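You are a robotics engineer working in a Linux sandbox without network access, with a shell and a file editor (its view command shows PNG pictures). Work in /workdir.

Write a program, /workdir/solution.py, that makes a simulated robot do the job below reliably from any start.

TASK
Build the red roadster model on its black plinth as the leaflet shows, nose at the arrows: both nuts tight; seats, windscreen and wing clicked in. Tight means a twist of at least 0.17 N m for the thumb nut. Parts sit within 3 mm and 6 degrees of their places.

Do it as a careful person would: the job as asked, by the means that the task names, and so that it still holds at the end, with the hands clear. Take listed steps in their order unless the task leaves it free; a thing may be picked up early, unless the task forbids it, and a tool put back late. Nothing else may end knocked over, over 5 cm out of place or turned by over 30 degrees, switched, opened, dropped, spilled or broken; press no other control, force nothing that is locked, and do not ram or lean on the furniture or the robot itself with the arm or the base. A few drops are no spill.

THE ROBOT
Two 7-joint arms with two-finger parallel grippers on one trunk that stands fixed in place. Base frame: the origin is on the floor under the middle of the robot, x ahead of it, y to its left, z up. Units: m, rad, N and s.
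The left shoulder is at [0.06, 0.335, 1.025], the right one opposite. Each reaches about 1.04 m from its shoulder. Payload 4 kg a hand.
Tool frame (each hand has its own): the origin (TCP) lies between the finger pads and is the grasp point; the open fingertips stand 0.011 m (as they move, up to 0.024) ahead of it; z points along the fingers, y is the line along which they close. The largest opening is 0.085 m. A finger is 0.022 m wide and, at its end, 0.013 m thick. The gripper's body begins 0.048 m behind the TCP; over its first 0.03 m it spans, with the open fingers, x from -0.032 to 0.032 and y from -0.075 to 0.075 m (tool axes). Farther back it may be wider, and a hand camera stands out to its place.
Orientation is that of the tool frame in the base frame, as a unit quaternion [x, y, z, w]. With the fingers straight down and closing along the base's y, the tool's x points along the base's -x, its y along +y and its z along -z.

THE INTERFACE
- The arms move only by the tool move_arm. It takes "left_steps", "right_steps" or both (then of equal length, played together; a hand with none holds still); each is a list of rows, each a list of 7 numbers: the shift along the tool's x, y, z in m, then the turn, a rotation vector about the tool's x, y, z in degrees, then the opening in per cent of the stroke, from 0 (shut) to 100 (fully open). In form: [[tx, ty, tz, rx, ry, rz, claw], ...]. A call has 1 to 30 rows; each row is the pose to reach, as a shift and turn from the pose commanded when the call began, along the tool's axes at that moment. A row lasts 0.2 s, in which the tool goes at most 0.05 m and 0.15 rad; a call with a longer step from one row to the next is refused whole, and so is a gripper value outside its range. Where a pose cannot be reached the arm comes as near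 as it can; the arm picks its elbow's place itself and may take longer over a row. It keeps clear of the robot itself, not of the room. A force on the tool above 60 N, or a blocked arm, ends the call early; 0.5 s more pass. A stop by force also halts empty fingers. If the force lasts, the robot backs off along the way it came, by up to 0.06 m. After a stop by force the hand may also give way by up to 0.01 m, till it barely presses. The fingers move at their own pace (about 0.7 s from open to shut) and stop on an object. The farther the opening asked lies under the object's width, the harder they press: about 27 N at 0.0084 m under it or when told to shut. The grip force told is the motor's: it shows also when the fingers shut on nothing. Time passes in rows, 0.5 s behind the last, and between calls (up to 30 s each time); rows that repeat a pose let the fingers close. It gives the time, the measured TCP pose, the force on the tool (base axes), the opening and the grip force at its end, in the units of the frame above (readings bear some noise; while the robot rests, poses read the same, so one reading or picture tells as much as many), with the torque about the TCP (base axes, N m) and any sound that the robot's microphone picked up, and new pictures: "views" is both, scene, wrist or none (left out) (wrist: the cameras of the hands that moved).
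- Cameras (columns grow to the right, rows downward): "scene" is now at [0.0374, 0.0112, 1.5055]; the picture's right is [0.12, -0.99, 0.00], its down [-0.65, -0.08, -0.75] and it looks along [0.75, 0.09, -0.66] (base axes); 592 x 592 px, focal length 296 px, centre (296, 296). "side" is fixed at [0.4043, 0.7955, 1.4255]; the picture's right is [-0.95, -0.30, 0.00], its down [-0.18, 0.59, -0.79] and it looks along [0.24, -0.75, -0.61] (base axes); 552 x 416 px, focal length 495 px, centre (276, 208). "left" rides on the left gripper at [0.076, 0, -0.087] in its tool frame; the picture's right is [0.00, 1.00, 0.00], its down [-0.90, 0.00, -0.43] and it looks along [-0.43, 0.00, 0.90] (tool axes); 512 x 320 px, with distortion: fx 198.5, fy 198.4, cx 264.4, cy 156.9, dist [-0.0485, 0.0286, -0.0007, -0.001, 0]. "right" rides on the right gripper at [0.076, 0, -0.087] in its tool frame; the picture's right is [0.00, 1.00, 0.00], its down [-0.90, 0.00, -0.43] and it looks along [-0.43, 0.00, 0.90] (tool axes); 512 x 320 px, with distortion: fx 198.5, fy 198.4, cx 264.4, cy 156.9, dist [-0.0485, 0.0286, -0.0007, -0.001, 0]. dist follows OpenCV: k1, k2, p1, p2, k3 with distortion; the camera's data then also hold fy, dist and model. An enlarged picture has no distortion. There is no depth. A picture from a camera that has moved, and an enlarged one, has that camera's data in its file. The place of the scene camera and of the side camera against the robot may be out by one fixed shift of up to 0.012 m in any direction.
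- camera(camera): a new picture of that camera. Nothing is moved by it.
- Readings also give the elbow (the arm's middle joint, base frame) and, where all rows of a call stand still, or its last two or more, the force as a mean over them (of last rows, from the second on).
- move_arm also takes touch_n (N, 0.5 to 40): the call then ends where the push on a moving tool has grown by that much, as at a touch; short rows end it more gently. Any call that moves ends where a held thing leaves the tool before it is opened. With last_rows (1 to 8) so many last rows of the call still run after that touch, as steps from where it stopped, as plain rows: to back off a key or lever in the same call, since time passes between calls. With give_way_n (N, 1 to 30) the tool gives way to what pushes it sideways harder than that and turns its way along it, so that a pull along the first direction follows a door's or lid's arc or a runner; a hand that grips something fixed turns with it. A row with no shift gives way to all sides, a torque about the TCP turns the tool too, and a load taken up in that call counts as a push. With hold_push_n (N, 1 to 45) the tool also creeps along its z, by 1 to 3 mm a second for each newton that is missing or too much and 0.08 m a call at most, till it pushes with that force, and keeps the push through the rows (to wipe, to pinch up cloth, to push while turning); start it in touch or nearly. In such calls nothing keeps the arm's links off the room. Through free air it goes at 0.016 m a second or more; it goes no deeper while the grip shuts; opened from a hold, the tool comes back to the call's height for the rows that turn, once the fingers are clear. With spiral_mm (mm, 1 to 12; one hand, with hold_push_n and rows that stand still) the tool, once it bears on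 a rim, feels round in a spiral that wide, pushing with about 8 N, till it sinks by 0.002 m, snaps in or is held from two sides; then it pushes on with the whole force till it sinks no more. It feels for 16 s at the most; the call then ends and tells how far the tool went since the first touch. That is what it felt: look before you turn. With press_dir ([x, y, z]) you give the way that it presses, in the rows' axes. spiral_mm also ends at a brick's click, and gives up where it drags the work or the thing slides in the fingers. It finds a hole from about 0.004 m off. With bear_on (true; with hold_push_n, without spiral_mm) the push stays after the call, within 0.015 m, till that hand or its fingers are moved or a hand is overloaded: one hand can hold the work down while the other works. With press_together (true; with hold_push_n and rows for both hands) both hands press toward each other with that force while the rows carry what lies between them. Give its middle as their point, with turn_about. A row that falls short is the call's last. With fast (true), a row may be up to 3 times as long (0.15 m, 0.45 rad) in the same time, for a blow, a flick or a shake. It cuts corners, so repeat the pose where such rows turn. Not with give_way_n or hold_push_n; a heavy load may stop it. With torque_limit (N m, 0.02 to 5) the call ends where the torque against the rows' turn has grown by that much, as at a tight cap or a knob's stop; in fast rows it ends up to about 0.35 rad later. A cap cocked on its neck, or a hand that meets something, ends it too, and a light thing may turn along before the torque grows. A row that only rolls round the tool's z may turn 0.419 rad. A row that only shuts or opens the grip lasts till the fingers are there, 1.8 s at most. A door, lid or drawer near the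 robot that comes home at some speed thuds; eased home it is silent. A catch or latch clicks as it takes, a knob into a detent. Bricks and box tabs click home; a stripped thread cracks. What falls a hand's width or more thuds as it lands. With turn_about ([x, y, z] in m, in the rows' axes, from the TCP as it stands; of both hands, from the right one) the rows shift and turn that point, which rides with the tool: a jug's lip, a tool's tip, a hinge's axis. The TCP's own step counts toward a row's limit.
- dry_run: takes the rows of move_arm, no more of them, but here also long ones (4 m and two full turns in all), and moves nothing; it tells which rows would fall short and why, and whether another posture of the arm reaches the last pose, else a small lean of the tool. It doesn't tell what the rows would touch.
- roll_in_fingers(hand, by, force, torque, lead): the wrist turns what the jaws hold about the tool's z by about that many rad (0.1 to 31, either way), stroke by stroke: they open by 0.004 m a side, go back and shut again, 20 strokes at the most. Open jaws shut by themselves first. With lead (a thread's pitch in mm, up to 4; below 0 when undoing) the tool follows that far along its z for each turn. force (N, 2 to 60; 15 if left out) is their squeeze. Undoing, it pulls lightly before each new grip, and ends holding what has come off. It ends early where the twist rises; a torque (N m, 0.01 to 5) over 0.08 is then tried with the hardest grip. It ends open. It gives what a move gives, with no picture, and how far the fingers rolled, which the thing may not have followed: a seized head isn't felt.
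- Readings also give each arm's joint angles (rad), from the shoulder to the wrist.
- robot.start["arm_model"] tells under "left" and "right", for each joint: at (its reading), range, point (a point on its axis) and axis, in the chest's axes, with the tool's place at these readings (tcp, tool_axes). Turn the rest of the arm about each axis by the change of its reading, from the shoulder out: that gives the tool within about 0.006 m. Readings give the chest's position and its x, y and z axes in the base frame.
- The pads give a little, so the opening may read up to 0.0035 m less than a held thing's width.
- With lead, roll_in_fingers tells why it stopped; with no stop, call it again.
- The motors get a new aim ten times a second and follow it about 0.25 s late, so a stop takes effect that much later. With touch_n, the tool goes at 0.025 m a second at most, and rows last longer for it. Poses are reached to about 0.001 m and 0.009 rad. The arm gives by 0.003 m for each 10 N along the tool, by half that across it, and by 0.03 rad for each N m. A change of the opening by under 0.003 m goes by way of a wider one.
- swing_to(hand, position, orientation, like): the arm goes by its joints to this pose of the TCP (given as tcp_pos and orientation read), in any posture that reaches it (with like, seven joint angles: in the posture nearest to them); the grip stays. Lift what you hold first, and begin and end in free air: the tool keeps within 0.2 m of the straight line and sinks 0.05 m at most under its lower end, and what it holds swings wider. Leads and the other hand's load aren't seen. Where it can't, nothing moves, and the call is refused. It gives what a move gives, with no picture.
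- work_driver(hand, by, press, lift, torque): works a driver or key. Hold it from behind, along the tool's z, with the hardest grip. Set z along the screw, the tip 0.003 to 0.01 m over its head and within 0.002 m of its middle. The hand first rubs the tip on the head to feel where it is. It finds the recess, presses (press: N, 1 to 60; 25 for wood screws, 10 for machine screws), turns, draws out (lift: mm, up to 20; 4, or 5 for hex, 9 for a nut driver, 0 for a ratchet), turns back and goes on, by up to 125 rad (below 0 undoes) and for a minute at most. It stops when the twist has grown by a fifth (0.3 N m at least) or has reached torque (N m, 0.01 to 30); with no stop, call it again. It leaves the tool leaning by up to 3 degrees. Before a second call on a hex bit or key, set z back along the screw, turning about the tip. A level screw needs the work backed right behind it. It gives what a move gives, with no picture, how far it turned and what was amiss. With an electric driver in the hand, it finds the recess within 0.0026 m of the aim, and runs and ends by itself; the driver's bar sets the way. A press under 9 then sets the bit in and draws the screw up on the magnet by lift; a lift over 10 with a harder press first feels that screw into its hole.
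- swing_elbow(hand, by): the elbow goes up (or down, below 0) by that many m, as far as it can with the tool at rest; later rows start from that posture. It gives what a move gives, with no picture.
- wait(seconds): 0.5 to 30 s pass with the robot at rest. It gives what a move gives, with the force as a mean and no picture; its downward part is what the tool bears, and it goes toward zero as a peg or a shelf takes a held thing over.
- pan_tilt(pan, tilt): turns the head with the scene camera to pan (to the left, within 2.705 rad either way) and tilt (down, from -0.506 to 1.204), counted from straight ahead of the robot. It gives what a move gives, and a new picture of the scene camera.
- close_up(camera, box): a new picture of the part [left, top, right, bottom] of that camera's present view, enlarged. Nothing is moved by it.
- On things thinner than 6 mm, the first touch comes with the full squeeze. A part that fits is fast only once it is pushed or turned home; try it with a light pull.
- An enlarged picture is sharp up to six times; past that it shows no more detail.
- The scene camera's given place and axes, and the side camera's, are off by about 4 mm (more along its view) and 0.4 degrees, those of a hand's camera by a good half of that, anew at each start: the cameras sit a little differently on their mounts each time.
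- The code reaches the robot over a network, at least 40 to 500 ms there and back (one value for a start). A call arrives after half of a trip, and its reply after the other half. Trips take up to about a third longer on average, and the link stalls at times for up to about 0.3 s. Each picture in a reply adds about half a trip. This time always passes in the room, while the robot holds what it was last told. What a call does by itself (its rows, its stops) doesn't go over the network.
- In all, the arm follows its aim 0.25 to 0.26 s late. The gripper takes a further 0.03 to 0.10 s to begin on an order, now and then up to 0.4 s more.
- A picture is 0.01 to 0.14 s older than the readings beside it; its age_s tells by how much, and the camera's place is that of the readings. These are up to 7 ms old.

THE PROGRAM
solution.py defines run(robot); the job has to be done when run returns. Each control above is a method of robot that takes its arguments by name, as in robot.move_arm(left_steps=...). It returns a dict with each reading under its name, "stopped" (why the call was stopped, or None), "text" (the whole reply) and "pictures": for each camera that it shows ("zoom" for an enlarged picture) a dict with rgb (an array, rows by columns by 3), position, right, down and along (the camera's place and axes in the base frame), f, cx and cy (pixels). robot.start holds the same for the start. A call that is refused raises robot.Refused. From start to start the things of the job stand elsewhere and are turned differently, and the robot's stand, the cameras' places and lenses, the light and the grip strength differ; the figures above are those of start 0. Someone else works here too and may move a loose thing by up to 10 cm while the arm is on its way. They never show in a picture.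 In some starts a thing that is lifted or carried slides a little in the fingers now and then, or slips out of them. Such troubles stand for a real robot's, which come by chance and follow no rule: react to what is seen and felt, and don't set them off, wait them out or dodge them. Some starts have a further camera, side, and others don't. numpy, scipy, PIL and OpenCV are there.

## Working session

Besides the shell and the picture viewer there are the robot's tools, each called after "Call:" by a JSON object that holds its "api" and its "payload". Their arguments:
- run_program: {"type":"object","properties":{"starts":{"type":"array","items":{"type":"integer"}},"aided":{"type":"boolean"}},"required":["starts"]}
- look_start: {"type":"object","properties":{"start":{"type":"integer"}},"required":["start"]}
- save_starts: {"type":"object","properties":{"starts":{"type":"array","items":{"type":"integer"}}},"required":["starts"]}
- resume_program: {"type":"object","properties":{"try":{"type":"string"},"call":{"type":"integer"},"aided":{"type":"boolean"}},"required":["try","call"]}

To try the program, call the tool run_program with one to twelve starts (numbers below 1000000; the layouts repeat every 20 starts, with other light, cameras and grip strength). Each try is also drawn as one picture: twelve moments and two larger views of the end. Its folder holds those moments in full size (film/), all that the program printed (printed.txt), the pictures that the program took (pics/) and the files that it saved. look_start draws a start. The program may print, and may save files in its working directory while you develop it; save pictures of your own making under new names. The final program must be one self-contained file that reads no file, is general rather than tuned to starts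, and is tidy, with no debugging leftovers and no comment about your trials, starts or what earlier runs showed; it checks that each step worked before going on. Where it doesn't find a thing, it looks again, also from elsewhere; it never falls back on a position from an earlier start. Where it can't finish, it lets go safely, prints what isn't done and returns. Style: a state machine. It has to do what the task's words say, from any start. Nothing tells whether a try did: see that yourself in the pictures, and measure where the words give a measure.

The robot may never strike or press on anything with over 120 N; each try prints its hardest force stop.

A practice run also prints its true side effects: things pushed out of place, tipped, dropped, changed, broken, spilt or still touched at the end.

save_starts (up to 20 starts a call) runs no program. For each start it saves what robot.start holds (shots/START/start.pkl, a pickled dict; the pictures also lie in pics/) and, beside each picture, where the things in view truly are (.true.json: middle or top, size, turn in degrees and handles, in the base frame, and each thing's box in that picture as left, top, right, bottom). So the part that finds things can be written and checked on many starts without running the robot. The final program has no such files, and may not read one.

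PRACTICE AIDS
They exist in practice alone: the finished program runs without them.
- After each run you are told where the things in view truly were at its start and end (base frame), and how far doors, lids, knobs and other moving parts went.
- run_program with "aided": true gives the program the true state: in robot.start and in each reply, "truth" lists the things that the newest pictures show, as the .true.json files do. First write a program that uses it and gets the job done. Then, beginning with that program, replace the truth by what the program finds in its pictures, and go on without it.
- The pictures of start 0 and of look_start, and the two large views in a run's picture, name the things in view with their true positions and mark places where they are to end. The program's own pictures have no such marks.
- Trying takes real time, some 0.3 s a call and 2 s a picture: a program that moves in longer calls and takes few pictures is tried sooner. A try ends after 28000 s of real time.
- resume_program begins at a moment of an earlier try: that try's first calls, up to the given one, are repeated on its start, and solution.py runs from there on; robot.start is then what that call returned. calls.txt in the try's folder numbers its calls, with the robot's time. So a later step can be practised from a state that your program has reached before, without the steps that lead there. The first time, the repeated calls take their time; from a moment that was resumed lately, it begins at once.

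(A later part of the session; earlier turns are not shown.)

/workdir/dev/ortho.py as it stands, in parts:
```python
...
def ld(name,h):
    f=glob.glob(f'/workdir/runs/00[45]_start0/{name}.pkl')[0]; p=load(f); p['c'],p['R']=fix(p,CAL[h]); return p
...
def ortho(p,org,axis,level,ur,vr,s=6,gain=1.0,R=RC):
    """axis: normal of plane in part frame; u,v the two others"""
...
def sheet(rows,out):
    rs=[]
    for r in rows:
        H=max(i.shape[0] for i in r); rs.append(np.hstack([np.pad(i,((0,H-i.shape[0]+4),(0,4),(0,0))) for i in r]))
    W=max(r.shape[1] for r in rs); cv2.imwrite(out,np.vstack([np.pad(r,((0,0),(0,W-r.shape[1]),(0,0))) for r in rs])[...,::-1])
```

View /tmp/m.png

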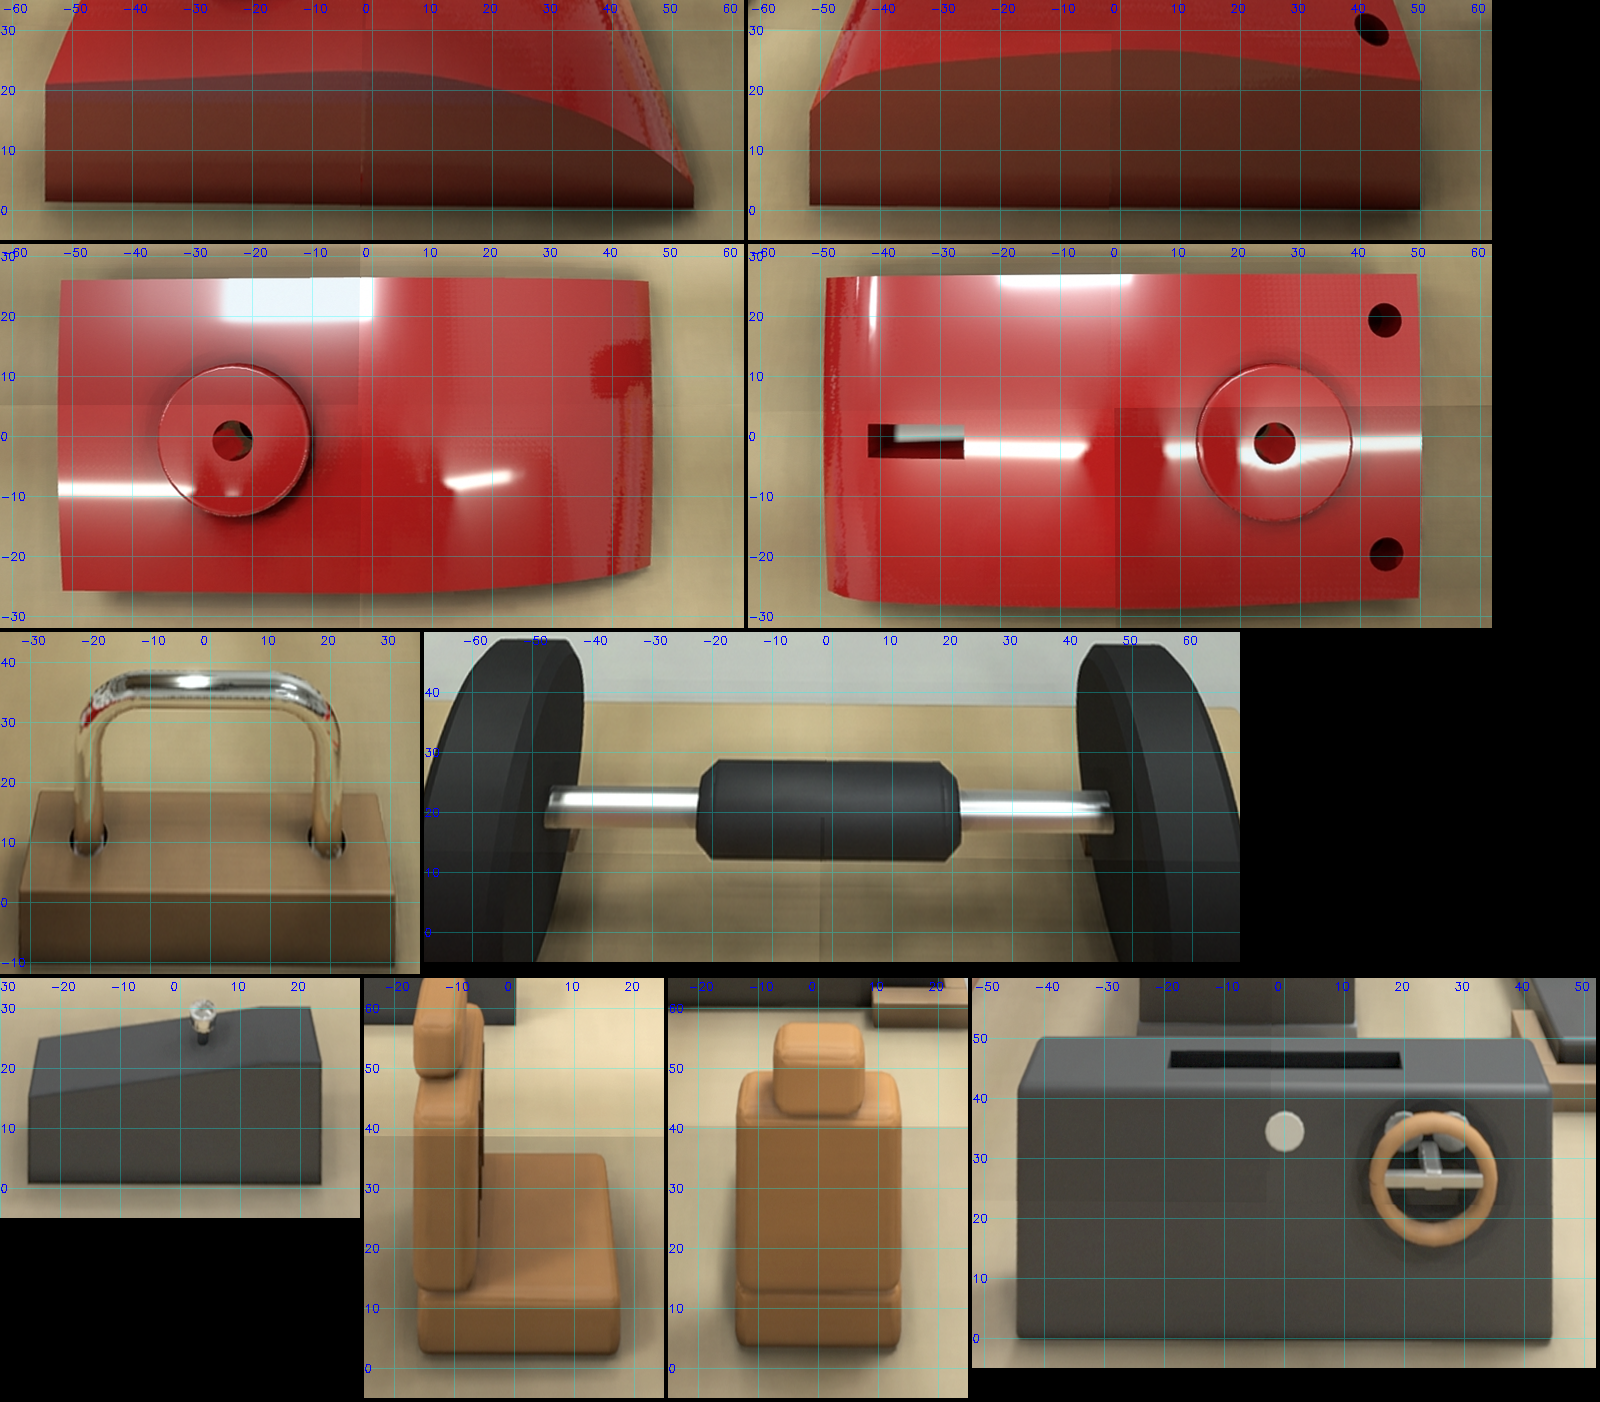

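View /tmp/m2.png

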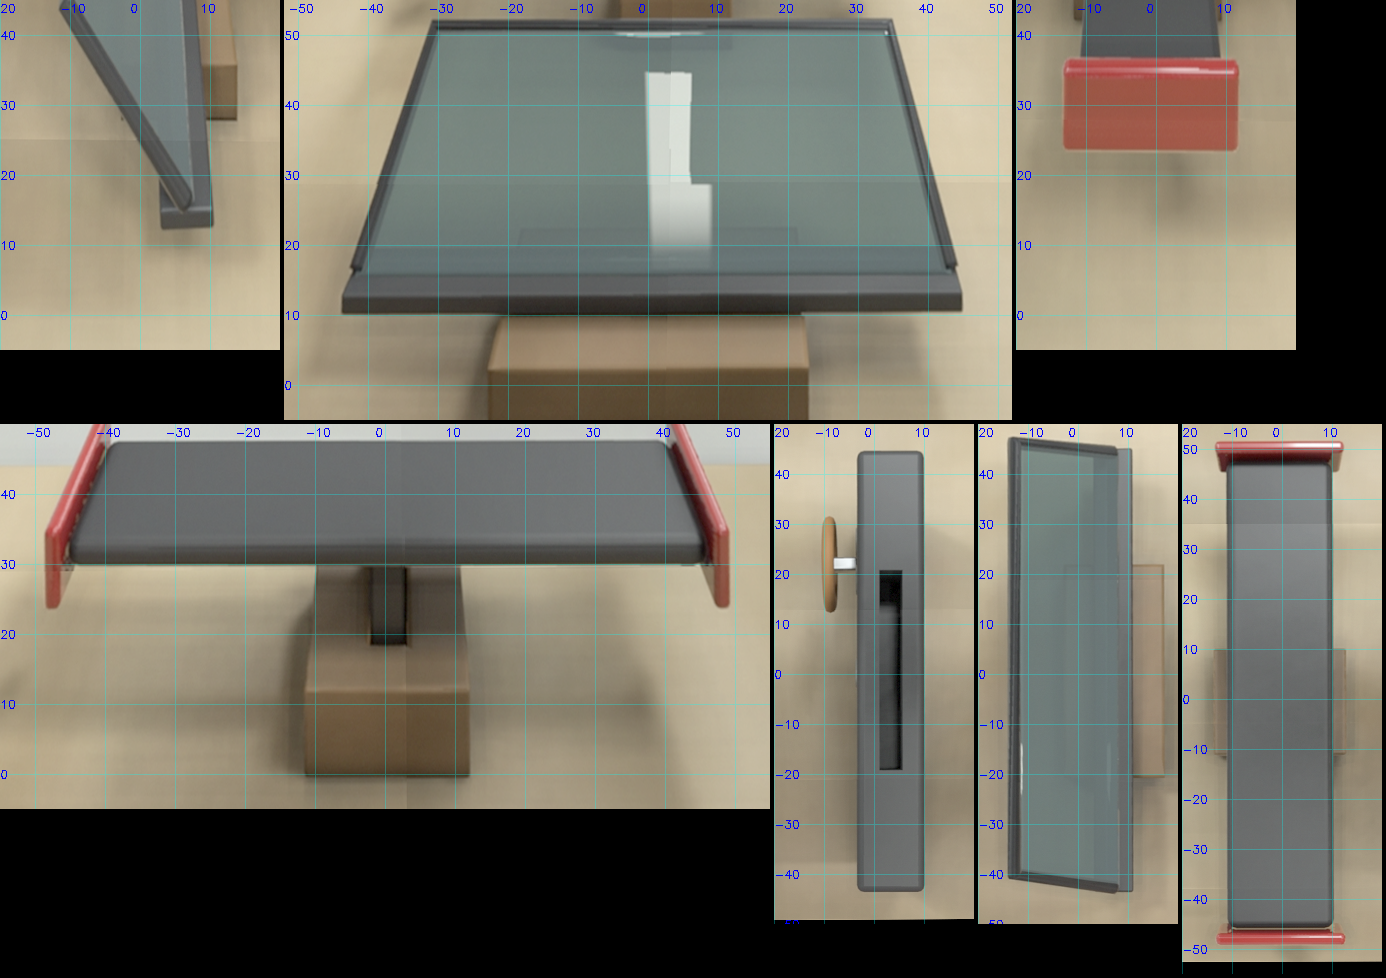

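```bash
cd /workdir; cat > /tmp/o.py <<'EOF'
import sys; sys.path.insert(0,'/workdir/dev')
from ortho import *
A=lambda *a:np.array(a,float)
fr=A(838-17.5-27.5,-128,748); fl=A(836+17.5+27.5,208,748)
sheet([[ortho(ld('flr2_0_55',1),fr,1,-27.5,(-150,-40),(-5,55),6),ortho(ld('flr1_0_55',1),fr,1,-27.5,(-40,50),(-5,55),6),ortho(ld('flr0_0_55',1),fr,1,-27.5,(50,150),(-5,55),6)],
[ortho(ld('fll2_180_0',0),fl,2,35,(-150,-40),(20,70),6),ortho(ld('fll1_180_0',0),fl,2,35,(-40,50),(20,70),6),ortho(ld('fll0_180_0',0),fl,2,35,(50,150),(20,70),6)],
[ortho(ld('fll0_90_40',0),fl,0,39,(20,70),(-5,55),7,1.4),ortho(ld('fll1_270_40',0),fl,0,-37,(20,70),(-5,55),7,1.4),ortho(ld('fll2_90_40',0),fl,0,-144,(20,70),(-5,55),7,1.4),ortho(ld('fll0_270_40',0),fl,0,144,(20,70),(-5,55),7,1.4)],
],'/tmp/m.png')
EOF
python3 /tmp/o.py
```

```text
(no output)
```

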